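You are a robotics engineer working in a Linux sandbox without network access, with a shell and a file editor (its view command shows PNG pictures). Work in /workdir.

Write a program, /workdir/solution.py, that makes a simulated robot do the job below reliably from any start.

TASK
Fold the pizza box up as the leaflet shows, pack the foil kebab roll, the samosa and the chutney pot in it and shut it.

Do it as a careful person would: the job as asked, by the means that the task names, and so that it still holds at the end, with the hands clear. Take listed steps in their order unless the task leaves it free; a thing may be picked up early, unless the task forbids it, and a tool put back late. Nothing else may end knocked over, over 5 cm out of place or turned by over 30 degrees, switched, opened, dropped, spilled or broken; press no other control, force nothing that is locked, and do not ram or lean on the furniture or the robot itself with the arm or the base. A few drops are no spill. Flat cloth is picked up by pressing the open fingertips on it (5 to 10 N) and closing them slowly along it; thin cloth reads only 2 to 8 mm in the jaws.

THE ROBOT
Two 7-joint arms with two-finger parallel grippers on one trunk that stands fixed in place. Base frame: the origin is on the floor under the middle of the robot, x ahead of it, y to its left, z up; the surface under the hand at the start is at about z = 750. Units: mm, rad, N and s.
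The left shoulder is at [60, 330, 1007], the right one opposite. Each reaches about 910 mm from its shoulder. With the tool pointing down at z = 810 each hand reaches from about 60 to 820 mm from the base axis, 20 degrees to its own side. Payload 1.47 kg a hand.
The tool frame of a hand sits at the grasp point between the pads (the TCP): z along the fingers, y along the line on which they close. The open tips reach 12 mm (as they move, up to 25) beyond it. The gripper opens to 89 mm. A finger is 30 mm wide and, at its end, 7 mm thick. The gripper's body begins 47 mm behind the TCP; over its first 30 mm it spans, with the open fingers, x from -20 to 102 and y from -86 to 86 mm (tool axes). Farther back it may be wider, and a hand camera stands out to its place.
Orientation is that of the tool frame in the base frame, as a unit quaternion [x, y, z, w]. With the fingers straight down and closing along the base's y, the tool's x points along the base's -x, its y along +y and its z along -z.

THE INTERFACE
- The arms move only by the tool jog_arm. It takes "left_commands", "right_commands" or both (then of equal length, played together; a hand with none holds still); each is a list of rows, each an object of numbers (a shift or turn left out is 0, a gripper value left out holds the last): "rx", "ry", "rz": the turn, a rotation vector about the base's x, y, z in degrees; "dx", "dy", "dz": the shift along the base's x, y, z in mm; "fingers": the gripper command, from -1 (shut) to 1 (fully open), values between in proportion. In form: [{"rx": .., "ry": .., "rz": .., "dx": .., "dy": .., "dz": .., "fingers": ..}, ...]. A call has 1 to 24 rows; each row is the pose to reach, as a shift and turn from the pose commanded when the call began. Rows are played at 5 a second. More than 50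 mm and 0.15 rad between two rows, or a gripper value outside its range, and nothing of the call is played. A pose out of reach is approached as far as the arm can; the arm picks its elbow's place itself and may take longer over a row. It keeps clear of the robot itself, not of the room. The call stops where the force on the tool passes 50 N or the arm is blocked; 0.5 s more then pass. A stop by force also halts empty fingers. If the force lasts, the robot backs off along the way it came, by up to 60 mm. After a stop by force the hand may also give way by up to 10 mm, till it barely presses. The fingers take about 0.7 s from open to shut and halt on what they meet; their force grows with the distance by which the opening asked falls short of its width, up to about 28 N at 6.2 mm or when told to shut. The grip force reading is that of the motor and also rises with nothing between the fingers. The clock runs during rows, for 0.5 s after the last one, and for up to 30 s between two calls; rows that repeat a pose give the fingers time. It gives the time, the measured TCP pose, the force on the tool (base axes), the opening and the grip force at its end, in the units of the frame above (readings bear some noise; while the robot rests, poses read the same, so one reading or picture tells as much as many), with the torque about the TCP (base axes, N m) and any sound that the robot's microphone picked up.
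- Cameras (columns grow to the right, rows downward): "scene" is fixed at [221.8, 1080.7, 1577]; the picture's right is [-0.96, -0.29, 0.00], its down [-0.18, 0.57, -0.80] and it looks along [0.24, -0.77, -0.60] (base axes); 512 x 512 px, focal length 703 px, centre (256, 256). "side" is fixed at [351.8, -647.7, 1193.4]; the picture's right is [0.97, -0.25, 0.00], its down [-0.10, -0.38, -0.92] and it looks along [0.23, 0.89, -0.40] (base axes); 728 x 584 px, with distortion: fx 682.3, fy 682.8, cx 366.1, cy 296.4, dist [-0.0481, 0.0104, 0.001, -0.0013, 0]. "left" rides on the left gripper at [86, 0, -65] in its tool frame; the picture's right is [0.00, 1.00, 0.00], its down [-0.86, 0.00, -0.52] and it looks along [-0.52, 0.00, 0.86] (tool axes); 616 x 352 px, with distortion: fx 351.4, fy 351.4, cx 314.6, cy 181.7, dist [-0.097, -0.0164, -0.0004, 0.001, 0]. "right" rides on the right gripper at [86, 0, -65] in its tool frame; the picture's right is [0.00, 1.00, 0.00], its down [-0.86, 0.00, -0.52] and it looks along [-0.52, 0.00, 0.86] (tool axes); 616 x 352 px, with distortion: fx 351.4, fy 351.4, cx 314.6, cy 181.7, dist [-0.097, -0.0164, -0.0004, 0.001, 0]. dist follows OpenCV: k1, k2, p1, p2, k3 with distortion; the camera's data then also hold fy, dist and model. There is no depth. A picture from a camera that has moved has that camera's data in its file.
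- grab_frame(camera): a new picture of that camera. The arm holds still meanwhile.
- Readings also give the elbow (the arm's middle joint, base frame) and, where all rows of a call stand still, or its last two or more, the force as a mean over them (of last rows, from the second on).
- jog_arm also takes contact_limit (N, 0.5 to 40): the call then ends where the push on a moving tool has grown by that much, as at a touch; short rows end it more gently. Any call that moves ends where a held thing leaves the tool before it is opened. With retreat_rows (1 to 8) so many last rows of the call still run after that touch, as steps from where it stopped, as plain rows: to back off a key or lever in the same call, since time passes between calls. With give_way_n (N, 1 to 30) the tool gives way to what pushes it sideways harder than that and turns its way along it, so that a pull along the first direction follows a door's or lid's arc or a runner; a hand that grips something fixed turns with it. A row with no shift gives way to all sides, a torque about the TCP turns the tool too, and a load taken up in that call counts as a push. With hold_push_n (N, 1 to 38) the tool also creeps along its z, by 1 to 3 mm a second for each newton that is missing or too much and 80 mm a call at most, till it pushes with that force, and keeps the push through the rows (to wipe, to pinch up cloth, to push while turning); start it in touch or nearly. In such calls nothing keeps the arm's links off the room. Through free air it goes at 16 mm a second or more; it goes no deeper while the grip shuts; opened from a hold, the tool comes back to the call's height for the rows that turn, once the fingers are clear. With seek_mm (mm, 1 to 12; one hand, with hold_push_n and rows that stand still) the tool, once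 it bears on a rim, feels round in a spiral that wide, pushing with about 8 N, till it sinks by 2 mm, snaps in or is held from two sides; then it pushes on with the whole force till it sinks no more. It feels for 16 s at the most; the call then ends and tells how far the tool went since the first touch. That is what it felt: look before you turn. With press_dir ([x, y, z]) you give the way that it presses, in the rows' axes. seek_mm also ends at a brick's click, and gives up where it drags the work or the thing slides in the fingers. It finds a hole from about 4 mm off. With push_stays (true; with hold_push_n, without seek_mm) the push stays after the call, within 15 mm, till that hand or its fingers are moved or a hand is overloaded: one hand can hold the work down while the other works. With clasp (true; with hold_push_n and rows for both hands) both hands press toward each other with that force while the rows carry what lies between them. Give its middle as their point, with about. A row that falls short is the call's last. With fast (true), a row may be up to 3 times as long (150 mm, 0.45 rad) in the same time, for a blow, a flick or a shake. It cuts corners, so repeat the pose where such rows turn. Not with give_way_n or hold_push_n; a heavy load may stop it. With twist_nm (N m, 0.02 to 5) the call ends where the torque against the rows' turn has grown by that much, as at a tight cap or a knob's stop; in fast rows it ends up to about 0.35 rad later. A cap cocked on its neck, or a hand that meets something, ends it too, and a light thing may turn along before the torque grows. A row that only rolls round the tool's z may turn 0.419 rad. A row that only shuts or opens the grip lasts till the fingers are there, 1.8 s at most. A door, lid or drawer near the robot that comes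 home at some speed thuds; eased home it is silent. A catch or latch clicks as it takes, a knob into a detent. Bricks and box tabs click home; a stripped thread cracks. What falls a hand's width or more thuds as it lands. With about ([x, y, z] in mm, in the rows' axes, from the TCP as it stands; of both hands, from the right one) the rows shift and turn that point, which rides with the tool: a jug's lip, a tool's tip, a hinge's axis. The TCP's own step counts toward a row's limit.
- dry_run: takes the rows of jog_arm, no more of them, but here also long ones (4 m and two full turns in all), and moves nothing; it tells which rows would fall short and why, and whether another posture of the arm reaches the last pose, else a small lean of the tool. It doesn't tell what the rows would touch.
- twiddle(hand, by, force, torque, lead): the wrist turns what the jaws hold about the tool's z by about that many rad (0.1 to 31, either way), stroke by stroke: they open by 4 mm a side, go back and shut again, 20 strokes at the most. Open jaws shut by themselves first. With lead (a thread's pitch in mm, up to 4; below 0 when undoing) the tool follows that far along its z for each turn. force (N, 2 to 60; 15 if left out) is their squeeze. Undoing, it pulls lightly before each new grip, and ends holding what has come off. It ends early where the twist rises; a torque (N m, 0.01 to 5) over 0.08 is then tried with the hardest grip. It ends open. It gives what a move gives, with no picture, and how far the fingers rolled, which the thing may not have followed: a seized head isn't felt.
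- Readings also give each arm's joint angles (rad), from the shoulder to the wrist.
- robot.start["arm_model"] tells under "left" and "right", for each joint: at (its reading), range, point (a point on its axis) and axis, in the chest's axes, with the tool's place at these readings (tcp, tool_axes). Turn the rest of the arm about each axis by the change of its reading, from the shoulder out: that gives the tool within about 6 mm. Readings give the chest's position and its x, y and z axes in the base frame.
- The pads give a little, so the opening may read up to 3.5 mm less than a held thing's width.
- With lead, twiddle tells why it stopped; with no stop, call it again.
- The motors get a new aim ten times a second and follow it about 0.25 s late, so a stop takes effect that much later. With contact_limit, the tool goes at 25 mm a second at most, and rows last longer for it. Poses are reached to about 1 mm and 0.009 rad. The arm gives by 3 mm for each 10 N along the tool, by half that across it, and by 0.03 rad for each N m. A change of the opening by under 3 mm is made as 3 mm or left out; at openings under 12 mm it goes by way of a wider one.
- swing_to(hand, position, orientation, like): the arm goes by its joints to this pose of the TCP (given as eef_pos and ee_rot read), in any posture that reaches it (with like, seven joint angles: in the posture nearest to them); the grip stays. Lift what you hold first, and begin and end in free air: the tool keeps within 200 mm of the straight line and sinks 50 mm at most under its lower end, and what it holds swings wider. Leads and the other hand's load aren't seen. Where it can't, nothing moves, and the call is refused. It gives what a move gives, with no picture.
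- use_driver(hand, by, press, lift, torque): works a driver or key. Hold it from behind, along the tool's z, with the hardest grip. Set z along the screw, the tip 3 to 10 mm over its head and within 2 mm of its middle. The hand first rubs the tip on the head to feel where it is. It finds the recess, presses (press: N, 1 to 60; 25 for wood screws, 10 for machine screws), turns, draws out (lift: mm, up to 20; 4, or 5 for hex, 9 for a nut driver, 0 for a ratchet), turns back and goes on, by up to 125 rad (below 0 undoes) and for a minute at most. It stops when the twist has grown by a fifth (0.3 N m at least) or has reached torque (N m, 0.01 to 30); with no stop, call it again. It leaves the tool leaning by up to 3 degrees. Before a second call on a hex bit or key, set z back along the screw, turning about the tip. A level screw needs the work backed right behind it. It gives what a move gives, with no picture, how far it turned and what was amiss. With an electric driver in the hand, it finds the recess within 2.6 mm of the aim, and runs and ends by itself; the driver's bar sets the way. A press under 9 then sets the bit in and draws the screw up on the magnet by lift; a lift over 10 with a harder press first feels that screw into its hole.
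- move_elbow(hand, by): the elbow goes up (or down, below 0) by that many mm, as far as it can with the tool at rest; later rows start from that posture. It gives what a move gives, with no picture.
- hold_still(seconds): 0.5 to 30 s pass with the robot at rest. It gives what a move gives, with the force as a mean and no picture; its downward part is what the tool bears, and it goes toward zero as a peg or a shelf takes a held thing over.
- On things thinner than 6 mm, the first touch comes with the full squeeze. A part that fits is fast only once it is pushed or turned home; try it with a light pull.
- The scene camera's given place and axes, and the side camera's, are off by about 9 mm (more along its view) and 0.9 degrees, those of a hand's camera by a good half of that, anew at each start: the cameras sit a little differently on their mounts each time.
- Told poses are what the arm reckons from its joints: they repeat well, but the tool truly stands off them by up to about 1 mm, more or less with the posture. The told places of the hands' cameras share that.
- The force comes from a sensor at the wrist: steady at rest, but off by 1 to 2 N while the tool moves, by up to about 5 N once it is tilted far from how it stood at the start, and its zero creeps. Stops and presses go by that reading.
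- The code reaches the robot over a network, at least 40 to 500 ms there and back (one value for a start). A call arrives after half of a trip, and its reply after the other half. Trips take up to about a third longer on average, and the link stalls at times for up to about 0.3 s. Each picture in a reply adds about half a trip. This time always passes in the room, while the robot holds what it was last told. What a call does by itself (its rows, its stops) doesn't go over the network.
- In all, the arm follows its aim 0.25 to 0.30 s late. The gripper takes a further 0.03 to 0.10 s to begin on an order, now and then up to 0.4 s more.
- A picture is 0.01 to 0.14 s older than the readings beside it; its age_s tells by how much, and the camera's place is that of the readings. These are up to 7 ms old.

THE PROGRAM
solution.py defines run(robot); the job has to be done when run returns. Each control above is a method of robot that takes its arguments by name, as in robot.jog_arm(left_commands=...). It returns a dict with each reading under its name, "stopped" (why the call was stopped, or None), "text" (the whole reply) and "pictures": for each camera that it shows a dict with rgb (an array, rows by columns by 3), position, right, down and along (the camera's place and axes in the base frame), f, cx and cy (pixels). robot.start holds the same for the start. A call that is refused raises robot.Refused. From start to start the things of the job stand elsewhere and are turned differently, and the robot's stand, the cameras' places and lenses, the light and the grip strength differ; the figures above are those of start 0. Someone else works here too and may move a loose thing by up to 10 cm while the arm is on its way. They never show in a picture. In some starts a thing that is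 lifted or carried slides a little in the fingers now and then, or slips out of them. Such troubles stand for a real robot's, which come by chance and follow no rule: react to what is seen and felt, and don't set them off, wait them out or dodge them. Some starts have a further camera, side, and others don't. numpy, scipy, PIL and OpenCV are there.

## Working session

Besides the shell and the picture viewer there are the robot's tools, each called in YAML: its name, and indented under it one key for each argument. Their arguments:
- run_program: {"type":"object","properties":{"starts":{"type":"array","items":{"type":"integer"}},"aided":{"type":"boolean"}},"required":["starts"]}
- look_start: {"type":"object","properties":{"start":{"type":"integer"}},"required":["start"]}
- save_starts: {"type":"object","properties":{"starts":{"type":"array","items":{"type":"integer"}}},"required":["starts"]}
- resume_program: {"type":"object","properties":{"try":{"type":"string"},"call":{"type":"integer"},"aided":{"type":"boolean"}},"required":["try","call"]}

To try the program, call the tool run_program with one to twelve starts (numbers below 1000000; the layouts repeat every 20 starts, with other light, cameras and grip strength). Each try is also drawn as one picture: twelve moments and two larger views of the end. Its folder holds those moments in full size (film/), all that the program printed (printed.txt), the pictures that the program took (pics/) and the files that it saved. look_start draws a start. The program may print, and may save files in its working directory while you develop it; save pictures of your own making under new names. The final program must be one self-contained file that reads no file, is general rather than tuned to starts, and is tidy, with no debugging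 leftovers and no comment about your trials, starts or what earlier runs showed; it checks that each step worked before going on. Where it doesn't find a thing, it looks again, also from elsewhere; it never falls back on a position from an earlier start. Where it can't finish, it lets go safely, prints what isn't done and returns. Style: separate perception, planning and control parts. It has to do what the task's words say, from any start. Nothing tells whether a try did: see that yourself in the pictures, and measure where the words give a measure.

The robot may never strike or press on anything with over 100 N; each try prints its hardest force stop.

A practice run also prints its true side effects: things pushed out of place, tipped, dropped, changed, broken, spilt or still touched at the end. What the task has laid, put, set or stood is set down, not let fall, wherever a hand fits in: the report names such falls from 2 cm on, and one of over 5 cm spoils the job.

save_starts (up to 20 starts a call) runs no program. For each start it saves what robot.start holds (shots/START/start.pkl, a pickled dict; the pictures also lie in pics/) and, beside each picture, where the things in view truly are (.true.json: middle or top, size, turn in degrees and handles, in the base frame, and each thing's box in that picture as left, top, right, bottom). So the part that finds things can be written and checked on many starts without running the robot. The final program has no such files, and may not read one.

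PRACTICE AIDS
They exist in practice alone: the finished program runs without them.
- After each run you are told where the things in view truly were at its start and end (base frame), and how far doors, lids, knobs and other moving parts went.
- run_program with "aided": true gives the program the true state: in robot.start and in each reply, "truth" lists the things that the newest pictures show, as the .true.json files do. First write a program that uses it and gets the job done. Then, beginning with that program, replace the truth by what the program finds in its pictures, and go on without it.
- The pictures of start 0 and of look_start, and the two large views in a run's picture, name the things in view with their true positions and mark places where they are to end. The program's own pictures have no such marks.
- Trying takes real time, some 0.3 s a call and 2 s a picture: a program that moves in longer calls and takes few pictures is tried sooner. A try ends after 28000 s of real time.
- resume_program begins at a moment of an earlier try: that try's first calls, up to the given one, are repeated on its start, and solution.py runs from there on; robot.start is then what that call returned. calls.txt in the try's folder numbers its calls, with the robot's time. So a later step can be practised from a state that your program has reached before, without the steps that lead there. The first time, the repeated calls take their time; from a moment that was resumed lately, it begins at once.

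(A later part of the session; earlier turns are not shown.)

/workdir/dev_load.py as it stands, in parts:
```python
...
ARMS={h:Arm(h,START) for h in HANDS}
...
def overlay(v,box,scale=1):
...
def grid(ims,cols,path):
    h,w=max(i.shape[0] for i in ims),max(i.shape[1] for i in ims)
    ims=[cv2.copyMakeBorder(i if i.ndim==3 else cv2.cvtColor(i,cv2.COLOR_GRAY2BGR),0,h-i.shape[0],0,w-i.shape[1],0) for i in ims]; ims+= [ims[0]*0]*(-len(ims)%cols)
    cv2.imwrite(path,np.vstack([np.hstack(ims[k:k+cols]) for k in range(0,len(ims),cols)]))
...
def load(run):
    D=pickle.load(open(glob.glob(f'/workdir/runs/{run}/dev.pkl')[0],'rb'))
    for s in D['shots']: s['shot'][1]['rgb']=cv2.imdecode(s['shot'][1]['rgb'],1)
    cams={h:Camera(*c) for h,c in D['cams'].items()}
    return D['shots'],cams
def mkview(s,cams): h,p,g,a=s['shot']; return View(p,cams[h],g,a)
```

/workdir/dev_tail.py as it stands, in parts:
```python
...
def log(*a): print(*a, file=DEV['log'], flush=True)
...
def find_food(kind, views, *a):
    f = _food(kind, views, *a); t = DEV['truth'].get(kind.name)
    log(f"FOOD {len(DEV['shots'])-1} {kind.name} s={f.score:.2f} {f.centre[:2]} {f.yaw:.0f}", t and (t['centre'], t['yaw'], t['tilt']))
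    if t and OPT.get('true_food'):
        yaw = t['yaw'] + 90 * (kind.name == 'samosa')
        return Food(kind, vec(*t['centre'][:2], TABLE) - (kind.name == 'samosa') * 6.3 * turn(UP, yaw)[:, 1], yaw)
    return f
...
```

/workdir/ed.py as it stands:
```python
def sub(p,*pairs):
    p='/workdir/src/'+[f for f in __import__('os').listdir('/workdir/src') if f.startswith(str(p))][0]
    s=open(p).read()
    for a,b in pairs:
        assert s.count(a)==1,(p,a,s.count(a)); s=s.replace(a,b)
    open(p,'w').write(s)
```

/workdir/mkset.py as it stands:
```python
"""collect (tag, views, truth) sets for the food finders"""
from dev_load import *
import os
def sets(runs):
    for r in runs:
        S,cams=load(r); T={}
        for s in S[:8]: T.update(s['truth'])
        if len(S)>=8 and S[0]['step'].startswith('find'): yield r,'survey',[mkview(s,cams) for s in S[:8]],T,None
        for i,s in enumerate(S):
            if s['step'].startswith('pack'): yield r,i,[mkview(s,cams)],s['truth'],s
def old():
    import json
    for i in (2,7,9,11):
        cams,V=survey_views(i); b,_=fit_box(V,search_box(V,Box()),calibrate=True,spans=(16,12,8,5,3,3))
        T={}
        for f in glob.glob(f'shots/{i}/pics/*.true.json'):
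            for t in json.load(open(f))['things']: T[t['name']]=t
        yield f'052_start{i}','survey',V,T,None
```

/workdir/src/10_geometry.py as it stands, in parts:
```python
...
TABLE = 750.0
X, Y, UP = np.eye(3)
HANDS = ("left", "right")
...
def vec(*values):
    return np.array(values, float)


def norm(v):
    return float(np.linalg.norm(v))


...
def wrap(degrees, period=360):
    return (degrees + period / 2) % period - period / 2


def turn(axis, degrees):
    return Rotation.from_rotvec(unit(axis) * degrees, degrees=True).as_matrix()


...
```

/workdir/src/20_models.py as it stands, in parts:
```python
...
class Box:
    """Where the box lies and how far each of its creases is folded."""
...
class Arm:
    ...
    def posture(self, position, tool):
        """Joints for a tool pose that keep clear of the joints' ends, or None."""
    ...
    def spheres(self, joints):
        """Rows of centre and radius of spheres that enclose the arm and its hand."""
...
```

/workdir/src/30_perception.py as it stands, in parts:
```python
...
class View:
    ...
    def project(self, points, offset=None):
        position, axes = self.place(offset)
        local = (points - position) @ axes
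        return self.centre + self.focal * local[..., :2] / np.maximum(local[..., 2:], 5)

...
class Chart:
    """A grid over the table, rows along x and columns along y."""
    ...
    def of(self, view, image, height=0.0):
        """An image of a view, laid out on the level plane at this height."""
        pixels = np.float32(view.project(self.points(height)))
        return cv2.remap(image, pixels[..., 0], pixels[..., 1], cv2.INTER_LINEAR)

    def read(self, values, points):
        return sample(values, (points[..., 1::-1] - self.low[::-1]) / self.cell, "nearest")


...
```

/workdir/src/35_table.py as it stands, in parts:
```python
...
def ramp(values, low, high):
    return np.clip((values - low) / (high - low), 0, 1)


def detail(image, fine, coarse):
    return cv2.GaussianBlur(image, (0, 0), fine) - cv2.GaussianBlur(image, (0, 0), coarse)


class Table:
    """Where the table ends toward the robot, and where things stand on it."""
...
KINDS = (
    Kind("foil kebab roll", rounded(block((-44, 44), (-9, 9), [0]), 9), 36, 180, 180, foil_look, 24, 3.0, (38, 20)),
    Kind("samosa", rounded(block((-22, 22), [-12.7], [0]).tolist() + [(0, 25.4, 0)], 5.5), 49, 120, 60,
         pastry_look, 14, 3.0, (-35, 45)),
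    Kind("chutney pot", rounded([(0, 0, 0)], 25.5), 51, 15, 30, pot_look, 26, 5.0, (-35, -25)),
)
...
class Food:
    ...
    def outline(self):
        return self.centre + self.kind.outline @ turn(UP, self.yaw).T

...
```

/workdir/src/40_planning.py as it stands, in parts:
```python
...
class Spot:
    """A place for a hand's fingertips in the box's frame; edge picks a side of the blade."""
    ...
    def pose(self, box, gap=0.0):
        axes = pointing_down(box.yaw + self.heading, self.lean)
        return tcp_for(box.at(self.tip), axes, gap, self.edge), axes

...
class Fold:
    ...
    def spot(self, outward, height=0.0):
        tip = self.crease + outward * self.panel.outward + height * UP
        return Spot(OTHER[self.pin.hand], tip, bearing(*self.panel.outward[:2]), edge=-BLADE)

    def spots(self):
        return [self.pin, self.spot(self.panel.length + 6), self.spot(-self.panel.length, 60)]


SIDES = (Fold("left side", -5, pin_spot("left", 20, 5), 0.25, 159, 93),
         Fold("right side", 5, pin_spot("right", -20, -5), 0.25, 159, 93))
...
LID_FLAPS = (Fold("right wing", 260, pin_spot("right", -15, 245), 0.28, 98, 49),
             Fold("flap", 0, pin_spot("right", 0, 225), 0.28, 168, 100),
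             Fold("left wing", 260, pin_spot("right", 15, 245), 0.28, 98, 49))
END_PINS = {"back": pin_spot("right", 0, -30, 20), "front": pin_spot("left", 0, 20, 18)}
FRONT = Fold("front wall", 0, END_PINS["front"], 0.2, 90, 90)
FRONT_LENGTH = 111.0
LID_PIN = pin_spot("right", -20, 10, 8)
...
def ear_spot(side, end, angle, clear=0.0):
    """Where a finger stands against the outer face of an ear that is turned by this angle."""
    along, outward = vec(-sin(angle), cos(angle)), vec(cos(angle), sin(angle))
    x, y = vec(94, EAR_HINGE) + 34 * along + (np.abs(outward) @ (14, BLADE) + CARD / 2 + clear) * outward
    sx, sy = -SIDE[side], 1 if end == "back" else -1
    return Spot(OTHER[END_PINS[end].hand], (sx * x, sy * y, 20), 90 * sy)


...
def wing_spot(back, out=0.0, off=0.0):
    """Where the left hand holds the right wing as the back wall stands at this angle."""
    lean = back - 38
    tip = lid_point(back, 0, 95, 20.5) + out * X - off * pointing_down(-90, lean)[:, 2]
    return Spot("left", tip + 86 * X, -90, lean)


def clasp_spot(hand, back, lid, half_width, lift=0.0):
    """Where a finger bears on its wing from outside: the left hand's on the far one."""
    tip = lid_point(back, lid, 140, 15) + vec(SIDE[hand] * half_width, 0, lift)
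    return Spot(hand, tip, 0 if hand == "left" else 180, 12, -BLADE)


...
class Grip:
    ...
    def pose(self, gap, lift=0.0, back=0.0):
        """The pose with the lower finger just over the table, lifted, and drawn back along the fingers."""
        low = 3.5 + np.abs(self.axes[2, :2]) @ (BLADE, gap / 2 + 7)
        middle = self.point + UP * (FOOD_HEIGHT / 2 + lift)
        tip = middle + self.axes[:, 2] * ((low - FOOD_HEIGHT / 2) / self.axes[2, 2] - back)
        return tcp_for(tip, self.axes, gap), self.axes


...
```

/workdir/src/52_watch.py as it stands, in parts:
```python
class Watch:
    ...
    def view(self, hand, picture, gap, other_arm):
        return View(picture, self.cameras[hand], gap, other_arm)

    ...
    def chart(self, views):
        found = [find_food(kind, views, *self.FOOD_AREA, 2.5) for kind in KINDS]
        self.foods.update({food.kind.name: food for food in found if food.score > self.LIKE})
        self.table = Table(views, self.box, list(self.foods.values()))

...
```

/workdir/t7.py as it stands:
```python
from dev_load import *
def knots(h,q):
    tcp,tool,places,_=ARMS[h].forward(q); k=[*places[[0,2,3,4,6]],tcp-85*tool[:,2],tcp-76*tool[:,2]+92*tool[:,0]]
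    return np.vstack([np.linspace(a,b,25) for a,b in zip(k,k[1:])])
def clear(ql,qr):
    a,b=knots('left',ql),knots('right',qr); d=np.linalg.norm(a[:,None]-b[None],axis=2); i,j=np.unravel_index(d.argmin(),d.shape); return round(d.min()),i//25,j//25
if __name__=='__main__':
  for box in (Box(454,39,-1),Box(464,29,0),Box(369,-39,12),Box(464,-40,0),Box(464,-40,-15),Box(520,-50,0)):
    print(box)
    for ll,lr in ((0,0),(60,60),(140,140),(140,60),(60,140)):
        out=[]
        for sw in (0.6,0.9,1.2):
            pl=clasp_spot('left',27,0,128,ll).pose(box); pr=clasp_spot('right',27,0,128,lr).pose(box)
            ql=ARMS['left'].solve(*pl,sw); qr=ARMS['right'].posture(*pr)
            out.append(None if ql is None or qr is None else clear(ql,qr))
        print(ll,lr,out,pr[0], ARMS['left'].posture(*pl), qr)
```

View /workdir/v/a.png

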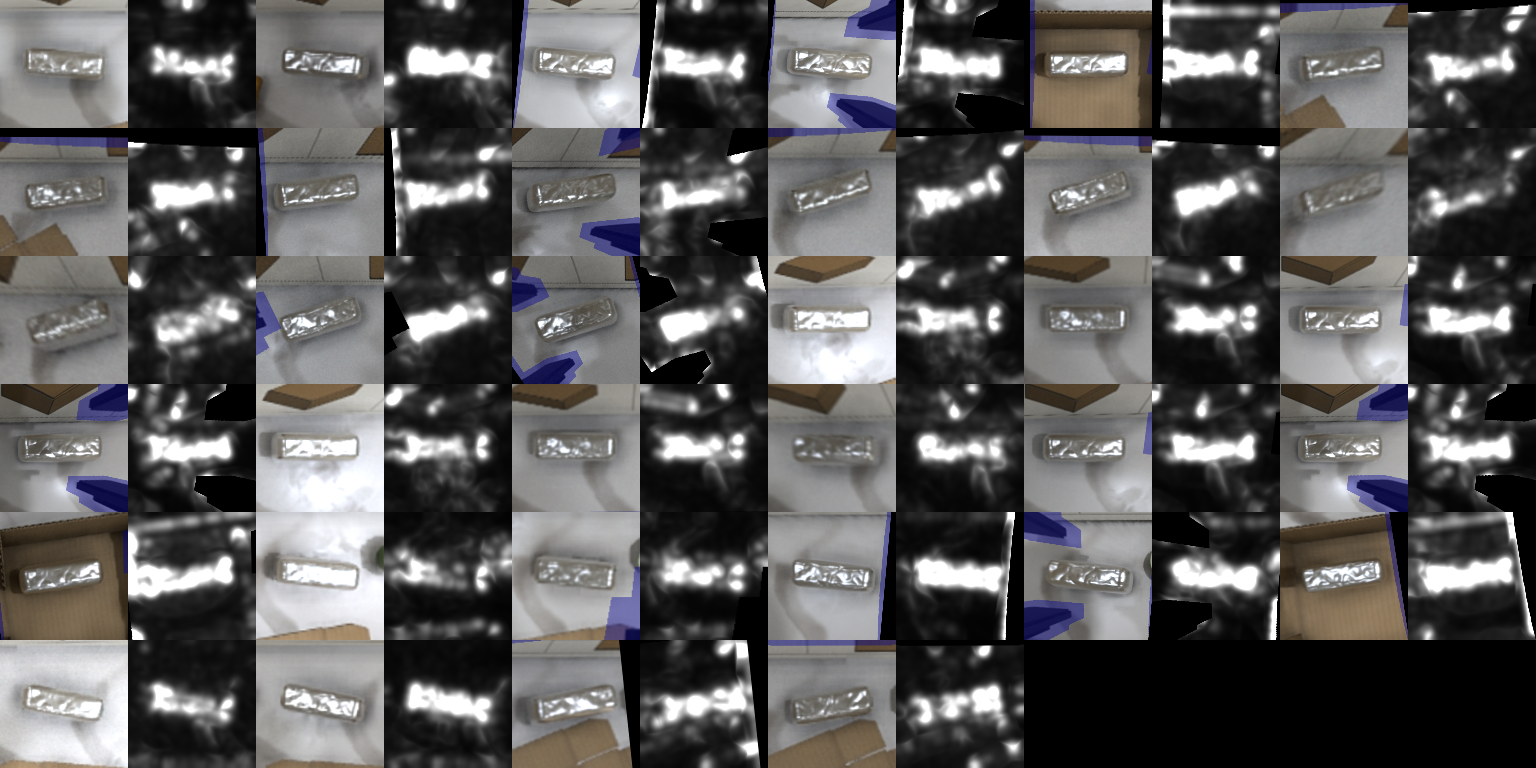

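```bash
cd /workdir && python3 - <<'EOF'
from ed import sub
sub('35',('''    light = chart.of(view, view.light, height)
    crinkle = cv2.GaussianBlur(np.abs(detail(light, 1 / chart.cell, 4 / chart.cell)), (0, 0), 2.5 / chart.cell)
    tint = np.linalg.norm(cv2.GaussianBlur(chart.of(view, view.colour, height), (0, 0), 2 / chart.cell), axis=2)
    return ramp(crinkle, 0.015, 0.05) * ramp(tint, 0.26, 0.16)
''','''    """Foil is grey and crinkled: unlike at an edge, its shade changes in every direction."""
    def blur(image, width):
        return cv2.GaussianBlur(image, (0, 0), width / chart.cell)

    clear = blur(chart.of(view, view.seen, height), 2) > 0.98
    x, y = np.gradient(blur(chart.of(view, view.light, height), 1.2), chart.cell) * clear
    xx, xy, yy = blur(x * x, 4), blur(x * y, 4), blur(y * y, 4)
    crinkle = np.sqrt(np.maximum((xx + yy) / 2 - np.hypot((xx - yy) / 2, xy), 0))
    tint = np.linalg.norm(blur(chart.of(view, view.colour, height), 2), axis=2)
    return ramp(crinkle, *CR) * ramp(tint, 0.26, 0.16)
'''),('foil_look, 24,','foil_look, 27,'),('def foil_look','CR = (0.005, 0.02)\n\n\ndef foil_look'))
EOF
cat > t8.py <<'EOF'
from mkset import *
import dev_load as D
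SETS=list(sets(['059_start0','059_start5','059_start14','059_start1','053_start8','053_start18','053_start1','053_start5']))+list(old())
k=KINDS[0]
def test(tag,verbose=False):
    rows=[]
    for r,i,V,T,s in SETS:
        if k.name not in T or (s and 'foil' not in s['step']): continue
        t=T[k.name]; c=vec(*t['centre'][:2])
        if i=='survey': lo,hi,cell=(300,-420),(900,520),2.5
        else:
            ch=Chart(c-55,c+55,2)
            if ch.of(V[0],V[0].seen,26)[20:35].mean()<.95 or V[0].told[0][2]>1080: continue
            lo,hi,cell=c-125,c+125,1.5
        f=find_food(k,V,lo,hi,cell)
        # best false hit: blank the roll in the views
        keep=[v.seen for v in V]
        true=Food(k,vec(*c,TABLE),t['yaw'])
        for v in V:
            m=np.zeros(v.shape,np.uint8); p=np.vstack([true.outline(),true.outline()+UP*30]); cv2.fillConvexPoly(m,cv2.convexHull(np.int32(v.project(p))),1); v.seen=v.seen*(1-m)
        g=find_food(k,V,lo,hi,cell)
        for v,kk in zip(V,keep): v.seen=kk
        d=(f.centre[:2]-c)@turn(UP,t['yaw'])[:2,:2]
        rows.append([i=='survey',f.score,g.score,*d,wrap(f.yaw-t['yaw'],180)])
        if verbose: print(r,i,np.array(rows[-1][1:]),g.centre[:2],round(V[0].told[0][2]))
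    R=np.array(rows)
    for m in (R[:,0]==1,R[:,0]==0): print(tag,'score min',R[m,1].min().round(2),'false max',R[m,2].max().round(2),'rms',np.sqrt((R[m,3:]**2).mean(0)),'max',abs(R[m,3:]).max(0))
test('base',True)
for cr in ((0.004,0.012),(0.006,0.016),(0.008,0.03)):
    D.CR=cr; test(cr)
EOF
time python3 t8.py
```

```text
059_start0 survey [ 0.52  0.46  2.3  -3.31 -2.5 ] [ 426.5 -411. ] 1157
059_start0 57 [ 0.8   0.13 -1.36 -1.63 -1.75] [818.  117.5] 992
059_start0 58 [ 0.73  0.16 -1.49 -0.13 -1.75] [812. 179.] 897
059_start0 59 [ 0.6   0.22  1.47 -1.53 -1.  ] [573.  55.] 996
059_start5 survey [ 0.6   0.43  0.25 -2.05  0.5 ] [351.5 521.5] 1118
059_start5 57 [ 0.74  0.26 -3.16 -1.12 -0.25] [927. -35.] 976
059_start5 58 [ 0.58  0.27 -3.16 -1.12 -0.25] [754.5  71.5] 882
059_start5 65 [ 0.74  0.56  1.43 -0.44  1.  ] [923.   -5.5] 1016
059_start5 66 [ 0.69  0.19 -1.87 -1.   -3.5 ] [840.5  -5.5] 921
059_start14 survey [ 0.53  0.31 -1.   -4.    0.  ] [764. 319.] 1048
059_start14 49 [ 0.74  0.5  -4.5  -3.   -2.25] [804.  -22.5] 1002
059_start14 50 [ 0.66  0.23 -4.5  -3.    0.  ] [715.5 -25.5] 907
059_start14 57 [ 0.75  0.48 -4.5  -3.   -2.25] [803.  -22.5] 1002
059_start14 58 [ 0.65  0.23 -3.   -3.    0.  ] [734.  -6.] 907
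059_start14 59 [ 0.6   0.21 -1.69 -1.28 -8.  ] [533.5 -63. ] 1005
059_start1 survey [ 0.52  0.33  1.1  -0.89 -1.5 ] [ 811.5 -263.5] 1083
059_start1 51 [ 0.82  0.19  1.49  0.16 -0.75] [500.5  38.5] 984
059_start1 52 [ 0.72  0.2   1.49  0.16 -0.75] [683.5 -35. ] 888
059_start1 53 [ 0.65  0.24 -3.6  -4.04 -1.25] [467.5  56. ] 988
053_start8 survey [ 0.57  0.33  1.78 -1.16  0.75] [ 886.5 -303.5] 1146
053_start18 survey [ 0.56  0.46 -1.68  4.87  1.25] [366.5 519. ] 1155
053_start1 survey [ 0.52  0.33  1.1  -0.89 -1.5 ] [ 811.5 -263.5] 1083
053_start5 survey [ 0.61  0.44  2.73 -2.35  0.5 ] [351.5 521.5] 1118
052_start2 survey [ 0.51  0.28  5.68 -3.21 -0.75] [ 801.5 -418.5] 1113
052_start7 survey [ 0.45  0.43  1.57 -4.19  1.5 ] [ 901.5 -383.5] 1088
052_start9 survey [ 0.43  0.33 -1.02 -3.35  1.75] [ 771.5 -418.5] 1081
052_start11 survey [ 0.54  0.45 -0.    4.5   0.  ] [ 349.  -408.5] 1157
base score min 0.43 false max 0.46 rms [2.2  3.2  1.27] max [5.68 4.87 2.5 ]
base score min 0.58 false max 0.56 rms [2.85 2.04 2.55] max [4.5  4.04 8.  ]
(0.004, 0.012) score min 0.44 false max 0.63 rms [218.57  90.52  25.76] max [699.79 297.5   84.  ]
(0.004, 0.012) score min 0.53 false max 0.58 rms [17.74  9.81 22.4 ] max [67.65 34.01 83.  ]
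(0.006, 0.016) score min 0.45 false max 0.53 rms [2.84 3.09 1.69] max [6.54 4.87 3.75]
(0.006, 0.016) score min 0.59 false max 0.56 rms [2.94 2.17 2.53] max [4.5  4.04 8.  ]
(0.008, 0.03) score min 0.36 false max 0.42 rms [2.35 3.74 1.27] max [5.68 5.01 2.5 ]
(0.008, 0.03) score min 0.57 false max 0.56 rms [3.19 1.82 2.45] max [4.5  3.39 8.  ]
real	0m47.682s
user	0m48.222s
sys	0m1.902s
```

```bash
cd /workdir && cat > t9.py <<'EOF'
from mkset import *
ims=[]
for r,i in (('059_start5',65),('059_start14',49)):
    S,cams=load(r); v=mkview(S[i],cams); ims.append(overlay(v,None))
    V=[mkview(s,cams) for s in S[:8]]; T={}
    for s in S[:8]: T.update(s['truth'])
    t=T['pizza box']; b=Box(*t['centre'][:2],t['yaw'])
    foods=[Food(k,vec(*T[k.name]['centre'][:2],TABLE),T[k.name]['yaw']) for k in KINDS]
    tb=Table(V,b,foods); im=tb.chart.of(V[4],overlay(V[4],None))//2+tb.chart.of(V[5],overlay(V[5],None))//2
    im[tb.to_clutter==0,2]=255; im[(tb.to_things==0)&(tb.to_clutter>0),1]=255
    ims.append(cv2.resize(im[::-1,::-1],None,fx=1.2,fy=1.2))
grid(ims,2,'v/a.png')
EOF
python3 t9.py
```

```text
(no output)
```

View /workdir/v/a.png

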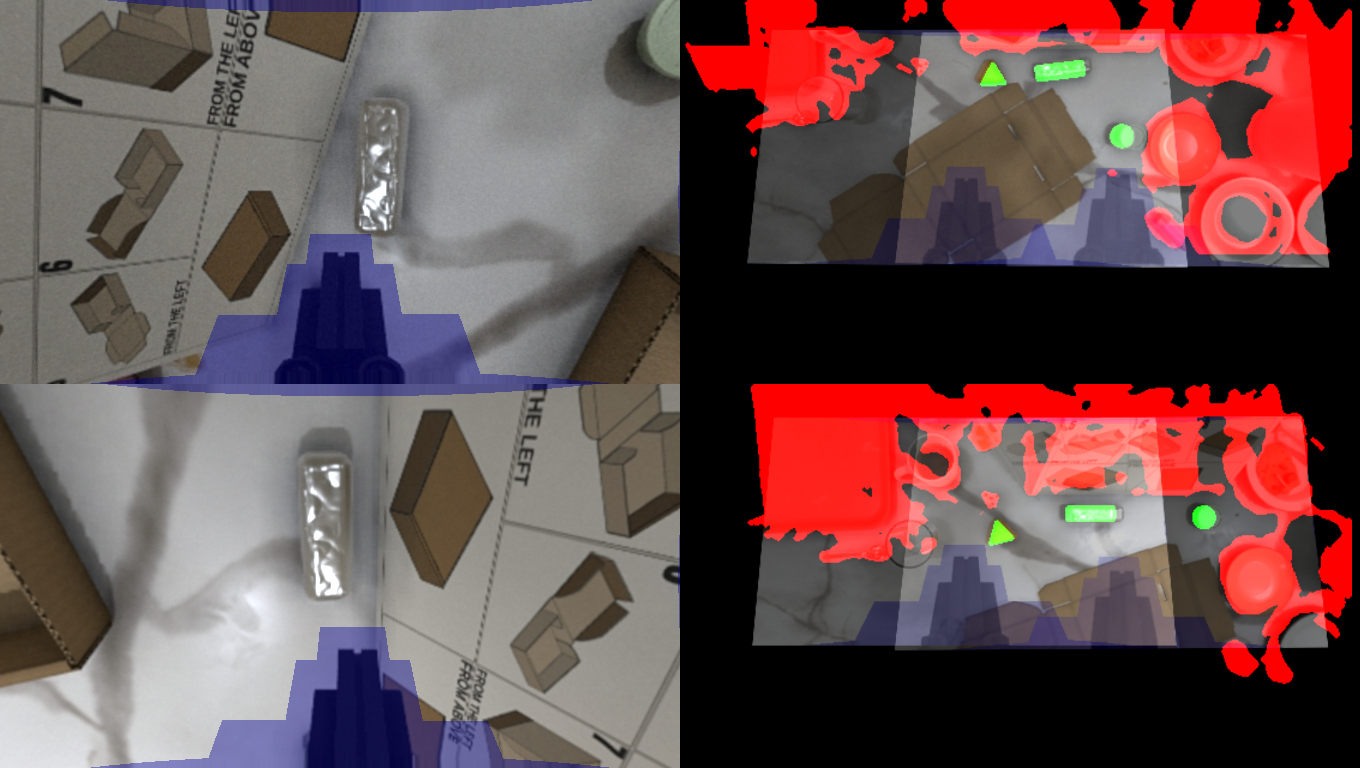

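```bash
cd /workdir && python3 - <<'EOF'
from ed import sub
sub('35',('CR = (0.005, 0.02)\n\n\n',''),('ramp(crinkle, *CR)','ramp(crinkle, 0.005, 0.02)'),
('''def find_food(kind, views, low, high, cell):
    """The place between two corners that looks most like the food, with bare surroundings."""''',
'''def find_food(kind, views, low, high, cell, table=None):
    """The place between two corners that looks most like the food, with bare surroundings.

    Of several views, three have to agree for a full score. A table's clutter is left out.
    """'''),
('''    look = np.float32(look / np.maximum(sum(seen), 1))
''','''    look = np.float32(look / np.maximum(sum(seen), min(len(views), 3)))
    if table:
        look *= table.chart.read(table.to_clutter, chart.xy) > 0
'''))
sub('52',('near[:2] + radius, 1.5)','near[:2] + radius, 1.5, self.table)'))
EOF
cat > t8.py <<'EOF'
from mkset import *
SETS=[x for x in list(sets(['059_start0','059_start5','059_start14','059_start1','053_start8','053_start18','053_start1','053_start5']))+list(old()) if x[1]=='survey']
for k in KINDS:
    rows=[]
    for r,i,V,T,s in SETS:
        t=T[k.name]; c=vec(*t['centre'][:2]); lo,hi,cell=(300,-420),(900,520),2.5
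        f=find_food(k,V,lo,hi,cell)
        keep=[v.seen for v in V]
        true=Food(k,f.centre,f.yaw)
        for v in V:
            m=np.zeros(v.shape,np.uint8); p=np.vstack([true.outline(),true.outline()+UP*30]); cv2.fillConvexPoly(m,cv2.convexHull(np.int32(v.project(p))),1); v.seen=v.seen*(1-m)
        g=find_food(k,V,lo,hi,cell)
        for v,kk in zip(V,keep): v.seen=kk
        rows.append([f.score,g.score,norm(f.centre[:2]-c)])
    print(k.name); print(np.array(rows).T)
EOF
time python3 t8.py
```

```text
foil kebab roll
[[0.52 0.6  0.53 0.52 0.57 0.56 0.52 0.61 0.45 0.45 0.39 0.53]
 [0.41 0.28 0.3  0.33 0.26 0.26 0.34 0.28 0.2  0.27 0.28 0.33]
 [4.03 2.06 4.12 1.41 2.12 5.15 1.41 3.61 6.52 4.47 7.81 4.5 ]]
samosa
[[0.81 0.82 0.8  0.81 0.82 0.8  0.82 0.82 0.74 0.79 0.78 0.78]
 [0.29 0.27 0.23 0.26 0.21 0.33 0.25 0.28 0.2  0.28 0.12 0.28]
 [4.61 4.61 5.   6.67 8.14 6.52 6.67 4.61 4.72 4.27 6.52 6.52]]
chutney pot
[[0.83 0.81 0.74 0.72 0.77 0.81 0.73 0.81 0.55 0.47 0.52 0.78]
 [0.03 0.02 0.01 0.01 0.01 0.01 0.01 0.02 0.01 0.03 0.01 0.02]
 [2.69 1.8  0.71 0.5  2.5  1.41 0.5  1.8  1.58 2.24 1.12 0.71]]
real	0m19.889s
user	0m19.695s
sys	0m1.673s
```

```bash
cd /workdir && cat > t8.py <<'EOF'
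from mkset import *
SETS=[x for x in list(sets(['059_start0','059_start5','059_start14','059_start1','053_start8','053_start18']))+list(old()) if x[1]=='survey']
k=KINDS[0]; cell=2.5; margin=76
chart=Chart(np.subtract((300,-420),margin),np.add((900,520),margin),cell)
def feats(view,height=27):
    blur=lambda im,w: cv2.GaussianBlur(im,(0,0),w/cell)
    clear=blur(chart.of(view,view.seen,height),2)>0.98
    L=chart.of(view,view.light,height)
    x,y=np.gradient(blur(L,1.2),cell)*clear
    xx,xy,yy=blur(x*x,4),blur(x*y,4),blur(y*y,4)
    d=np.hypot((xx-yy)/2,xy); lo=np.sqrt(np.maximum((xx+yy)/2-d,0)); hi=np.sqrt((xx+yy)/2+d)
    tint=np.linalg.norm(blur(chart.of(view,view.colour,height),2),axis=2)
    white=np.percentile(view.light[view.seen>0],75)
    dark=white-ndimage.minimum_filter(np.where(clear,L,9),5)
    return dict(lo=lo,hi=hi,tint=tint,dark=dark,seen=np.float32(clear))
F=[[feats(v) for v in s[2]] for s in SETS]
def scoremap(look,inset,r0=2,r1=14):
    reach=int(margin/cell)-1; best=None
    for yaw in np.arange(0,180,7.5):
        body=np.zeros((2*reach+1,)*2,np.uint8); corners=(k.outline@turn(UP,yaw).T)[:,1::-1]/cell+reach
        cv2.fillConvexPoly(body,np.int32(np.round(corners*8)),1,shift=3)
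        away=ndimage.distance_transform_edt(body==0)*cell; ring=(away>r0)&(away<r1)
        body=ndimage.distance_transform_edt(body)*cell>inset
        sc=cv2.matchTemplate(np.float32(look),np.float32(body/body.sum()-ring/ring.sum()),cv2.TM_CCORR)
        best=sc if best is None else np.maximum(best,sc)
    return best,chart.xy[reach:-reach,reach:-reach]
def test(tag,fn,inset=0,agg='mean',show=False):
    out=[];where=[]
    for s,fs in zip(SETS,F):
        c=vec(*s[3][k.name]['centre'][:2]); seen=sum(f['seen'] for f in fs)
        look=sum(fn(f)*f['seen'] for f in fs)/np.maximum(seen,3)
        if agg=='sq': look=look**2
        if agg=='ramp': look=ramp(look,.3,.7)
        sc,xy=scoremap(look,inset); d=np.linalg.norm(xy-c,axis=2)
        out.append([sc[d<12].max(),sc[d>60].max()]); where.append(xy[d>60][sc[d>60].argmax()])
    o=np.array(out); print(tag,o[:,0],o[:,1],'ratio',(o[:,0]/o[:,1]).min().round(2))
    if show: print(np.array(where).T)
base=lambda f: ramp(f['lo'],.005,.02)*ramp(f['tint'],.26,.16)
test('base',base,show=True); test('inset',base,5); test('ramp',base,5,'ramp')
iso=lambda f: base(f)*ramp(f['lo']/(f['hi']+1e-6),.2,.45)
test('iso',iso,5); 
ink=lambda f: base(f)*ramp(f['dark'],1.2,.9)
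test('ink',ink,5); test('ink+iso',lambda f: iso(f)*ramp(f['dark'],1.2,.9),5,show=True);test('ink+iso ramp',lambda f: iso(f)*ramp(f['dark'],1.2,.9),5,'ramp')
EOF
time python3 t8.py
```

```text
base [0.52 0.6  0.53 0.52 0.56 0.55 0.45 0.45 0.39 0.54] [0.41 0.29 0.3  0.33 0.27 0.29 0.25 0.29 0.29 0.33] ratio 1.25
[[ 481.5  781.5  831.5  811.5  726.5  779.   701.5  719.   406.5  386.5]
 [-413.5 -328.5 -398.5 -263.5  114.  -176.   -93.5   29.  -423.5 -403.5]]
inset [0.6  0.7  0.61 0.61 0.64 0.61 0.54 0.51 0.43 0.62] [0.52 0.35 0.36 0.39 0.33 0.33 0.29 0.34 0.35 0.42] ratio 1.15
ramp [0.85 0.93 0.84 0.84 0.9  0.84 0.7  0.72 0.52 0.87] [0.61 0.5  0.44 0.51 0.39 0.44 0.33 0.44 0.39 0.52] ratio 1.34
iso [0.51 0.66 0.56 0.55 0.57 0.57 0.51 0.48 0.36 0.56] [0.26 0.28 0.29 0.34 0.28 0.3  0.27 0.3  0.25 0.26] ratio 1.46
ink [0.6  0.7  0.61 0.62 0.64 0.61 0.53 0.53 0.44 0.62] [0.36 0.25 0.31 0.35 0.31 0.34 0.28 0.32 0.28 0.33] ratio 1.58
ink+iso [0.51 0.66 0.56 0.56 0.57 0.57 0.51 0.48 0.37 0.56] [0.26 0.23 0.29 0.34 0.28 0.3  0.26 0.29 0.24 0.26] ratio 1.54
[[ 719.   796.5  679.   614.   726.5  779.   701.5  719.   781.5  636.5]
 [ 206.5  299.     4.    56.5  114.  -176.   -93.5   29.   191.5  336.5]]
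ink+iso ramp [0.7  0.9  0.8  0.75 0.76 0.78 0.62 0.68 0.4  0.73] [0.28 0.28 0.37 0.39 0.3  0.38 0.27 0.33 0.27 0.24] ratio 1.48
real	0m14.213s
user	0m13.414s
sys	0m1.390s
```

```bash
cd /workdir && python3 - <<'EOF'
from ed import sub
sub('35',('''    crinkle = np.sqrt(np.maximum((xx + yy) / 2 - np.hypot((xx - yy) / 2, xy), 0))
''','''    least, most = (np.sqrt(np.maximum((xx + yy) / 2 + sign * np.hypot((xx - yy) / 2, xy), 1e-9)) for sign in (-1, 1))
'''),('ramp(crinkle, 0.005, 0.02) *','ramp(least, 0.004, 0.016) * ramp(least / most, 0.2, 0.4) *'))
EOF
cat > t8.py <<'EOF'
from mkset import *
SETS=list(sets(['059_start0','059_start5','059_start14','059_start1','053_start8','053_start18']))+list(old())
k=KINDS[0]; rows=[]
for r,i,V,T,s in SETS:
    if k.name not in T or (s and 'foil' not in s['step']): continue
    t=T[k.name]; c=vec(*t['centre'][:2])
    if i=='survey':
        lo,hi,cell,tb=(300,-420),(900,520),2.5,None
        b=T['pizza box']; TB=Table(V,Box(*b['centre'][:2],b['yaw']),[find_food(kk,V,lo,hi,cell) for kk in KINDS])
    else:
        ch=Chart(c-55,c+55,2)
        if ch.of(V[0],V[0].seen,26)[20:35].mean()<.95 or V[0].told[0][2]>1080: continue
        lo,hi,cell,tb=c-125,c+125,1.5,TB
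    f=find_food(k,V,lo,hi,cell,tb); keep=[v.seen for v in V]; true=Food(k,vec(*c,TABLE),t['yaw'])
    for v in V:
        m=np.zeros(v.shape,np.uint8); p=np.vstack([true.outline(),true.outline()+UP*30]); cv2.fillConvexPoly(m,cv2.convexHull(np.int32(v.project(p))),1); v.seen=v.seen*(1-m)
    g=find_food(k,V,lo,hi,cell,tb)
    for v,kk in zip(V,keep): v.seen=kk
    d=(f.centre[:2]-c)@turn(UP,t['yaw'])[:2,:2]
    rows.append([i=='survey',f.score,g.score,*d,wrap(f.yaw-t['yaw'],180)])
R=np.array(rows)
for m in (R[:,0]==1,R[:,0]==0): print(R[m,1:].T)
EOF
time python3 t8.py
```

```text
[[ 0.44  0.56  0.47  0.47  0.51  0.52  0.47  0.42  0.33  0.49]
 [ 0.25  0.27  0.24  0.3   0.23  0.22  0.23  0.23  0.2   0.25]
 [ 2.3   2.73 -1.    0.84 -0.15 -1.68  5.68  4.32 -6.54 -0.  ]
 [-3.31 -2.35 -4.    1.6  -4.12  4.87 -3.21 -1.96 -4.28  2.  ]
 [-2.5   0.5  -3.75 -1.5  -3.    1.25 -0.75  1.5  -2.    0.  ]]
[[ 0.7   0.68  0.47  0.64  0.67  0.71  0.73  0.63  0.65  0.65  0.63  0.51  0.74  0.65  0.58]
 [ 0.17  0.15  0.14  0.27  0.35  0.19  0.12  0.16  0.18  0.17  0.18  0.14  0.14  0.12  0.21]
 [-2.73 -1.49  4.45 -3.16 -1.49  1.43  0.44 -4.5  -3.   -6.   -3.   -0.21  2.83  1.49 -4.87]
 [-3.25 -0.13 -3.08 -1.12  0.18 -0.44  1.43 -3.   -1.5  -3.   -1.5  -1.49  1.81  0.16 -2.34]
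 [-1.75 -1.75 -1.   -0.25 -2.5   3.25  1.   -2.25  0.   -2.25  0.   -8.   -3.    1.5  -1.25]]
real	0m30.193s
user	0m28.965s
sys	0m2.641s
```

```bash
cd /workdir && python3 - <<'EOF'
import pickle,glob,re,numpy as np
for r in sorted(glob.glob('runs/05[3-9]_start*')):
    try: S=pickle.load(open(r+'/dev.pkl','rb'))['shots']
    except Exception as e: continue
    last={}; ev=[]
    for s in S:
        for n,t in s['truth'].items():
            if n.startswith('pizza') or 'centre' not in t: continue
            c=np.array(t['centre'])
            if n in last and np.linalg.norm(c-last[n])>6 and not (s['step'].endswith(n) and c[2]>765): ev.append((s['n'],s['step'][:18],n,(c-last[n]).tolist()))
            last[n]=c
    print(r,ev)
EOF
cat runs/059_start0/printed.txt | head; ls runs/059_start0
```

```text
runs/053_start0 [(102, 'fold the back ears', 'bread crumb', [12.0, 3.0, 0.0])]
runs/053_start1 [(14, 'find the blank and', 'chicken scrap', [-21.0, 27.0, -2.0]), (71, 'fold the right sid', 'bread crumb', [-12.0, -3.0, 0.0]), (104, 'fold the back ears', 'bread crumb', [19.0, 14.0, 0.0])]
runs/053_start14 [(70, 'fold the right sid', 'bread crumb', [-16.0, 10.0, 0.0]), (104, 'fold the back ears', 'bread crumb', [16.0, -10.0, 0.0])]
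runs/053_start18 [(70, 'fold the right sid', 'bread crumb', [-16.0, 10.0, 0.0]), (103, 'fold the back ears', 'bread crumb', [19.0, 14.0, 0.0]), (116, 'fold the back ears', 'bread crumb', [-7.0, -11.0, 0.0])]
runs/053_start5 []
runs/053_start8 [(70, 'fold the right sid', 'bread crumb', [-16.0, 10.0, 0.0]), (102, 'fold the back ears', 'bread crumb', [19.0, 14.0, 0.0]), (115, 'fold the back ears', 'bread crumb', [-7.0, -11.0, 0.0])]
runs/054_start0 []
runs/054_start1 [(14, 'find the blank and', 'chicken scrap', [-21.0, 27.0, -2.0])]
runs/054_start14 []
runs/054_start5 [(103, 'fold the back ears', 'bread crumb', [19.0, 14.0, 0.0])]
runs/057_start0 [(211, '', 'chutney pot', [7.0, 0.0, 0.0]), (240, '', 'chutney pot', [9.0, 0.0, 0.0])]
runs/057_start1 [(14, '', 'chicken scrap', [-21.0, 27.0, -2.0]), (192, '', 'foil kebab roll', [9.0, 2.0, 0.0]), (240, '', 'foil kebab roll', [8.0, 3.0, 0.0]), (269, '', 'foil kebab roll', [12.0, 4.0, 0.0]), (298, '', 'foil kebab roll', [12.0, 5.0, 0.0]), (327, '', 'foil kebab roll', [10.0, 4.0, 0.0]), (350, '', 'foil kebab roll', [10.0, 2.0, 0.0]), (378, '', 'foil kebab roll', [8.0, 2.0, 0.0]), (407, '', 'foil kebab roll', [9.0, 1.0, 0.0]), (407, '', 'samosa', [10.0, 5.0, 0.0]), (436, '', 'foil kebab roll', [7.0, 0.0, 0.0]), (436, '', 'samosa', [7.0, 2.0, 0.0])]
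runs/057_start14 []
runs/058_start0 [(189, '', 'chutney pot', [12.0, 3.0, 0.0]), (213, '', 'chutney pot', [10.0, 0.0, 0.0])]
runs/058_start14 []
runs/059_start0 [(140, 'fold the back ears', 'bread crumb', [12.0, 3.0, 0.0]), (323, "fold the lid's rig", 'bread crumb', [7.0, 11.0, 0.0]), (327, "fold the lid's rig", 'bread crumb', [-7.0, -11.0, 0.0]), (354, "fold the lid's fla", 'bread crumb', [-12.0, -3.0, 0.0]), (385, "fold the lid's fla", 'bread crumb', [12.0, 3.0, 0.0]), (492, 'pack the samosa', 'bread crumb', [7.0, 11.0, 0.0]), (515, 'pack the chutney p', 'chicken scrap', [21.0, -27.0, 2.0])]
runs/059_start1 [(14, 'find the blank and', 'chicken scrap', [-21.0, 27.0, -2.0]), (101, 'fold the right sid', 'bread crumb', [-16.0, 10.0, 0.0]), (107, 'fold the back ears', 'bread crumb', [19.0, 14.0, 0.0]), (120, 'fold the back ears', 'bread crumb', [-7.0, -11.0, 0.0]), (287, "fold the lid's rig", 'bread crumb', [7.0, 11.0, 0.0]), (488, 'pack the chutney p', 'chicken scrap', [21.0, -27.0, 2.0]), (532, 'shut the lid', 'chicken scrap', [-21.0, 27.0, -2.0]), (545, 'shut the lid', 'foil kebab roll', [9.0, 18.0, 0.0]), (545, 'shut the lid', 'samosa', [8.0, 19.0, 0.0]), (545, 'shut the lid', 'chutney pot', [9.0, 18.0, 0.0])]
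runs/059_start14 [(71, 'fold the right sid', 'bread crumb', [-12.0, -3.0, 0.0]), (106, 'fold the back ears', 'bread crumb', [16.0, -10.0, 0.0]), (176, 'stand the front wa', 'bread crumb', [-4.0, 13.0, 0.0]), (484, 'pack the samosa', 'bread crumb', [7.0, 11.0, 0.0]), (507, 'pack the samosa', 'tumbler', [305.0, -145.0, 0.0]), (509, 'pack the samosa', 'tumbler', [-305.0, 145.0, 0.0])]
runs/059_start5 [(106, 'fold the back ears', 'bread crumb', [16.0, -10.0, 0.0]), (483, 'pack the foil keba', 'foil kebab roll', [-4.0, 10.0, 0.0]), (483, 'pack the foil keba', 'chicken scrap', [21.0, 14.0, -2.0]), (497, 'pack the foil keba', 'chicken scrap', [-42.0, 13.0, 0.0])]
Setback in the step 'fold the left side up': stopped in row 2 (left hand): the force on the tool passed its limit at 50 N (the readings are from after the stop); the commanded pose is now the measured one
Setback in the step 'shut the lid': swing_to was refused: it found no way there; nothing moved
Setback in the step 'shut the lid': swing_to was refused: it found no way there; nothing moved
Not done: shut the lid
calls.txt
dev.pkl
film
film.png
log.txt
pics
printed.txt
solution.py
```

```bash
cd /workdir && cat > t9.py <<'EOF'
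from t7 import *
for yaw in (0,8,16,24):
    print('yaw',yaw,'  y=',list(range(-120,121,40)))
    for x in range(360,561,40):
        row=[]
        for y in range(-120,121,40):
            box=Box(x,y,yaw); c=[]
            for pl,pr in (((27,0,128,70),)*2,((27,0,85,0),)*2,((62,0,85,0),)*2,((89,30,85,0),)*2,((89,79,85,0),)*2):
                ql=ARMS['left'].posture(*clasp_spot('left',*pl).pose(box)); qr=ARMS['right'].posture(*clasp_spot('right',*pr).pose(box))
                c.append(0 if ql is None or qr is None else clear(ql,qr)[0])
            row.append('%3d/%3d/%3d'%(c[0],c[1],min(c[2:])))
        print(x,' '.join(row))
EOF
time python3 t9.py
```

```text
yaw 0   y= [-120, -80, -40, 0, 40, 80, 120]
360 195/217/221 156/191/210 119/162/196  84/138/180  56/123/147  49/120/118   0/  0/ 97
400 207/215/216 172/203/206 139/187/194 111/167/181  91/154/165  87/151/149   0/  0/132
440 211/211/  0 192/201/199 163/189/189 140/177/178 125/165/164 120/154/150   0/  0/135
480 188/203/  0 178/194/  0 166/184/179 151/173/170 135/162/159   0/  0/146   0/  0/133
520 143/189/  0 140/182/  0 132/173/  0 121/163/  0 107/152/146   0/  0/135   0/  0/123
560   0/164/  0   0/160/  0   0/154/  0   0/145/  0   0/  0/  0   0/  0/  0   0/  0/  0
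yaw 8   y= [-120, -80, -40, 0, 40, 80, 120]
360 226/231/238 187/205/225 147/170/211 108/139/195  68/114/162  31/ 99/127  20/ 98/ 95
400 233/232/236 194/219/224 156/187/212 119/160/198  85/138/182  60/125/152  55/125/127
440 245/231/232 209/221/221 174/210/210 141/186/199 114/168/185  96/158/171  93/158/156
480 238/227/  0 224/219/  0 196/209/205 168/198/195 146/186/184 131/174/171   0/  0/158
520 220/220/  0 207/213/  0 193/204/  0 179/193/187 163/182/177 145/171/165   0/  0/153
560 186/209/  0 176/202/  0 164/194/  0 150/184/  0 135/173/  0 116/  0/153   0/  0/141
yaw 16   y= [-120, -80, -40, 0, 40, 80, 120]
360 254/242/245 215/219/238 176/184/223 138/152/207 100/125/188  62/ 99/150  23/ 85/113
400 265/244/245 227/233/239 188/204/226 150/171/212 111/141/198  74/117/167  39/104/135
440 275/245/245 238/235/239 200/221/227 162/190/215 127/164/202  95/144/189  71/133/165
480 273/245/  0 252/236/238 216/227/227 182/215/215 151/192/204 125/175/191 108/167/178
520 266/242/  0 251/234/  0 235/226/  0 206/216/212 179/206/201 158/195/190 143/184/178
560 253/238/  0 239/230/  0 224/221/  0 208/212/  0 191/202/  0 174/192/184 154/180/172
yaw 24   y= [-120, -80, -40, 0, 40, 80, 120]
360 281/245/245 240/237/245 197/199/233 156/162/216 116/127/198  80/ 97/176  51/ 75/139
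400 290/245/245 252/241/245 214/217/238 176/183/224 141/153/209 105/129/193  69/105/157
440 295/245/245 268/245/244 231/235/242 195/209/229 158/178/215 122/149/202  86/127/180
480 298/245/245 281/245/245 248/238/244 211/229/232 175/199/220 141/174/208 111/156/195
520 298/245/  0 282/245/  0 265/241/244 230/232/233 197/223/221 168/204/210 143/188/198
560 294/245/  0 280/245/  0 264/241/  0 248/232/  0 223/223/220 197/214/209 176/204/197
real	0m4.245s
user	0m4.043s
sys	0m0.345s
```

```bash
cd /workdir && grep -h "^DONE" runs/059_start{0,1,5,14}/log.txt | cut -c1-75 | grep -v "find\|left side\|front ears\|flap\|left wing\|samosa\|pot" ; cat > t9.py <<'EOF'
from dev_load import *
def pairs(stage):
    if stage=='tray':
        return [*((SIDES[1].pin,s) for s in SIDES[1].spots()[1:]),*((END_PINS[end],ear_spot(side,end,a,8)) for end in END_PINS for side in HANDS for a in (-60,0,60,158)),(FRONT.pin,FRONT.spot(FRONT_LENGTH+6)),(FRONT.pin,Spot('right',(0,-90,40),0))]
    if stage=='lid':
        return [*((f.pin,s) for f in LID_FLAPS for s in f.spots()[1:]),(LID_PIN,wing_spot(0)),(LID_PIN,wing_spot(76))]
    return [tuple(clasp_spot(h,*p) for h in HANDS) for p in ((26,0,128,70),(26,0,86),(89,20,86),(89,79,105))]
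def gap(box,pair):
    sp=[]
    for s in pair:
        q=ARMS[s.hand].posture(*s.pose(box))
        if q is None: return -999
        sp.append(ARMS[s.hand].spheres(q))
    a,b=sp
    return round((np.linalg.norm(a[:,None,:3]-b[:,:3],axis=2)-a[:,None,3]-b[:,3]).min())
import re
for st in (0,1,5,14):
    L=open(f'runs/059_start{st}/log.txt').read()
    for stage,key in (('tray','DONE fold the front ears'),('lid','DONE raise'),('shut','pack the foil kebab roll [')):
        l=[x for x in L.split('\n') if key in x][0]; m=re.search(r'\[\[([-\d.]+), ([-\d.]+), [\d.]+\] ([-\d.]+)',l); box=Box(*map(float,m.groups()))
        print(st,stage,box.x,box.y,box.yaw,[gap(box,p) for p in pairs(stage)])
print([gap(Box(454,39,-1),p) for p in pairs('shut')])
EOF
python3 t9.py
```

```text
DONE fold the right side up [[464.0, 142.0, 751.0] 4.0 ls=90 rs=94 lfe=-41 
DONE fold the back ears in [[462.0, 139.0, 751.0] 6.0 ls=85 rs=83 lfe=-41 r
DONE stand the front wall up and roll it over [[461.0, 140.0, 751.0] 6.0 ls
DONE fold the lid's right wing up [[472.0, -11.0, 752.0] 0.0 ls=90 rs=90 lf
DONE raise the lid [[469.0, -14.0, 751.0] 0.0 ls=90 rs=90 lfe=90 rfe=90 lbe
DONE pack the foil kebab roll [[464.0, 29.0, 751.0] 0.0 ls=90 rs=90 lfe=90 
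DONE fold the right side up [[412.0, 90.0, 751.0] 8.0 ls=90 rs=94 lfe=-41 r
DONE fold the back ears in [[411.0, 90.0, 751.0] 9.0 ls=85 rs=83 lfe=-41 rf
DONE stand the front wall up and roll it over [[414.0, 91.0, 751.0] 9.0 ls=
DONE fold the lid's right wing up [[460.0, -54.0, 752.0] 4.0 ls=90 rs=90 lf
DONE raise the lid [[460.0, -52.0, 752.0] 4.0 ls=90 rs=90 lfe=90 rfe=90 lbe
DONE pack the foil kebab roll [[373.0, -36.0, 751.0] 8.0 ls=90 rs=90 lfe=90
DONE fold the right side up [[512.0, 76.0, 751.0] 4.0 ls=90 rs=93 lfe=-39 r
DONE fold the back ears in [[510.0, 77.0, 751.0] 4.0 ls=84 rs=83 lfe=-39 rf
DONE stand the front wall up and roll it over [[514.0, 77.0, 751.0] 4.0 ls=
DONE fold the lid's right wing up [[513.0, 19.0, 752.0] 8.0 ls=90 rs=90 lfe
DONE raise the lid [[512.0, 21.0, 751.0] 8.0 ls=90 rs=90 lfe=90 rfe=90 lbe=
DONE fold the right side up [[417.0, 43.0, 751.0] 8.0 ls=90 rs=94 lfe=-38 r
DONE fold the back ears in [[416.0, 41.0, 751.0] 9.0 ls=84 rs=83 lfe=-38 rf
DONE stand the front wall up and roll it over [[416.0, 41.0, 751.0] 9.0 ls=
DONE fold the lid's right wing up [[416.0, -115.0, 752.0] 8.0 ls=90 rs=90 l
DONE raise the lid [[415.0, -116.0, 751.0] 9.0 ls=90 rs=90 lfe=90 rfe=90 lb
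DONE pack the foil kebab roll [[416.0, -36.0, 751.0] 8.0 ls=90 rs=90 lfe=90
0 tray 462.0 140.0 6.0 [49, -30, 68, 83, 63, 0, 68, 83, 63, 1, 59, 73, 52, -8, 59, 73, 52, -8, 116, -7]
0 lid 469.0 -14.0 0.0 [34, -28, 58, -19, 34, -28, 142, 1]
0 shut 464.0 29.0 0.0 [20, 40, 69, 121]
1 tray 411.0 90.0 9.0 [49, -30, 68, 83, 63, 0, 68, 84, 63, 0, 59, 73, 52, -8, 59, 73, 52, -8, 115, -7]
1 lid 460.0 -52.0 4.0 [34, -28, 58, -19, 34, -28, 142, 1]
1 shut 373.0 -36.0 8.0 [35, 60, 95, 133]
5 tray 512.0 78.0 4.0 [49, -30, 68, 84, 63, 1, 68, 83, 63, 0, 59, 73, 52, -8, 59, 74, 52, -7, 116, -7]
5 lid 512.0 21.0 8.0 [35, -28, 58, -19, 34, -28, 142, 1]
5 shut 513.0 84.0 7.0 [13, 41, 63, 111]
14 tray 416.0 42.0 9.0 [49, -30, 68, 83, 63, 0, 68, 83, 63, 1, 59, 73, 52, -8, 59, 73, 52, -8, 115, -7]
14 lid 415.0 -116.0 9.0 [34, -28, 58, -19, 34, -28, 142, 1]
14 shut 416.0 -36.0 8.0 [58, 81, 95, 133]
[14, 35, 68, 124]
```

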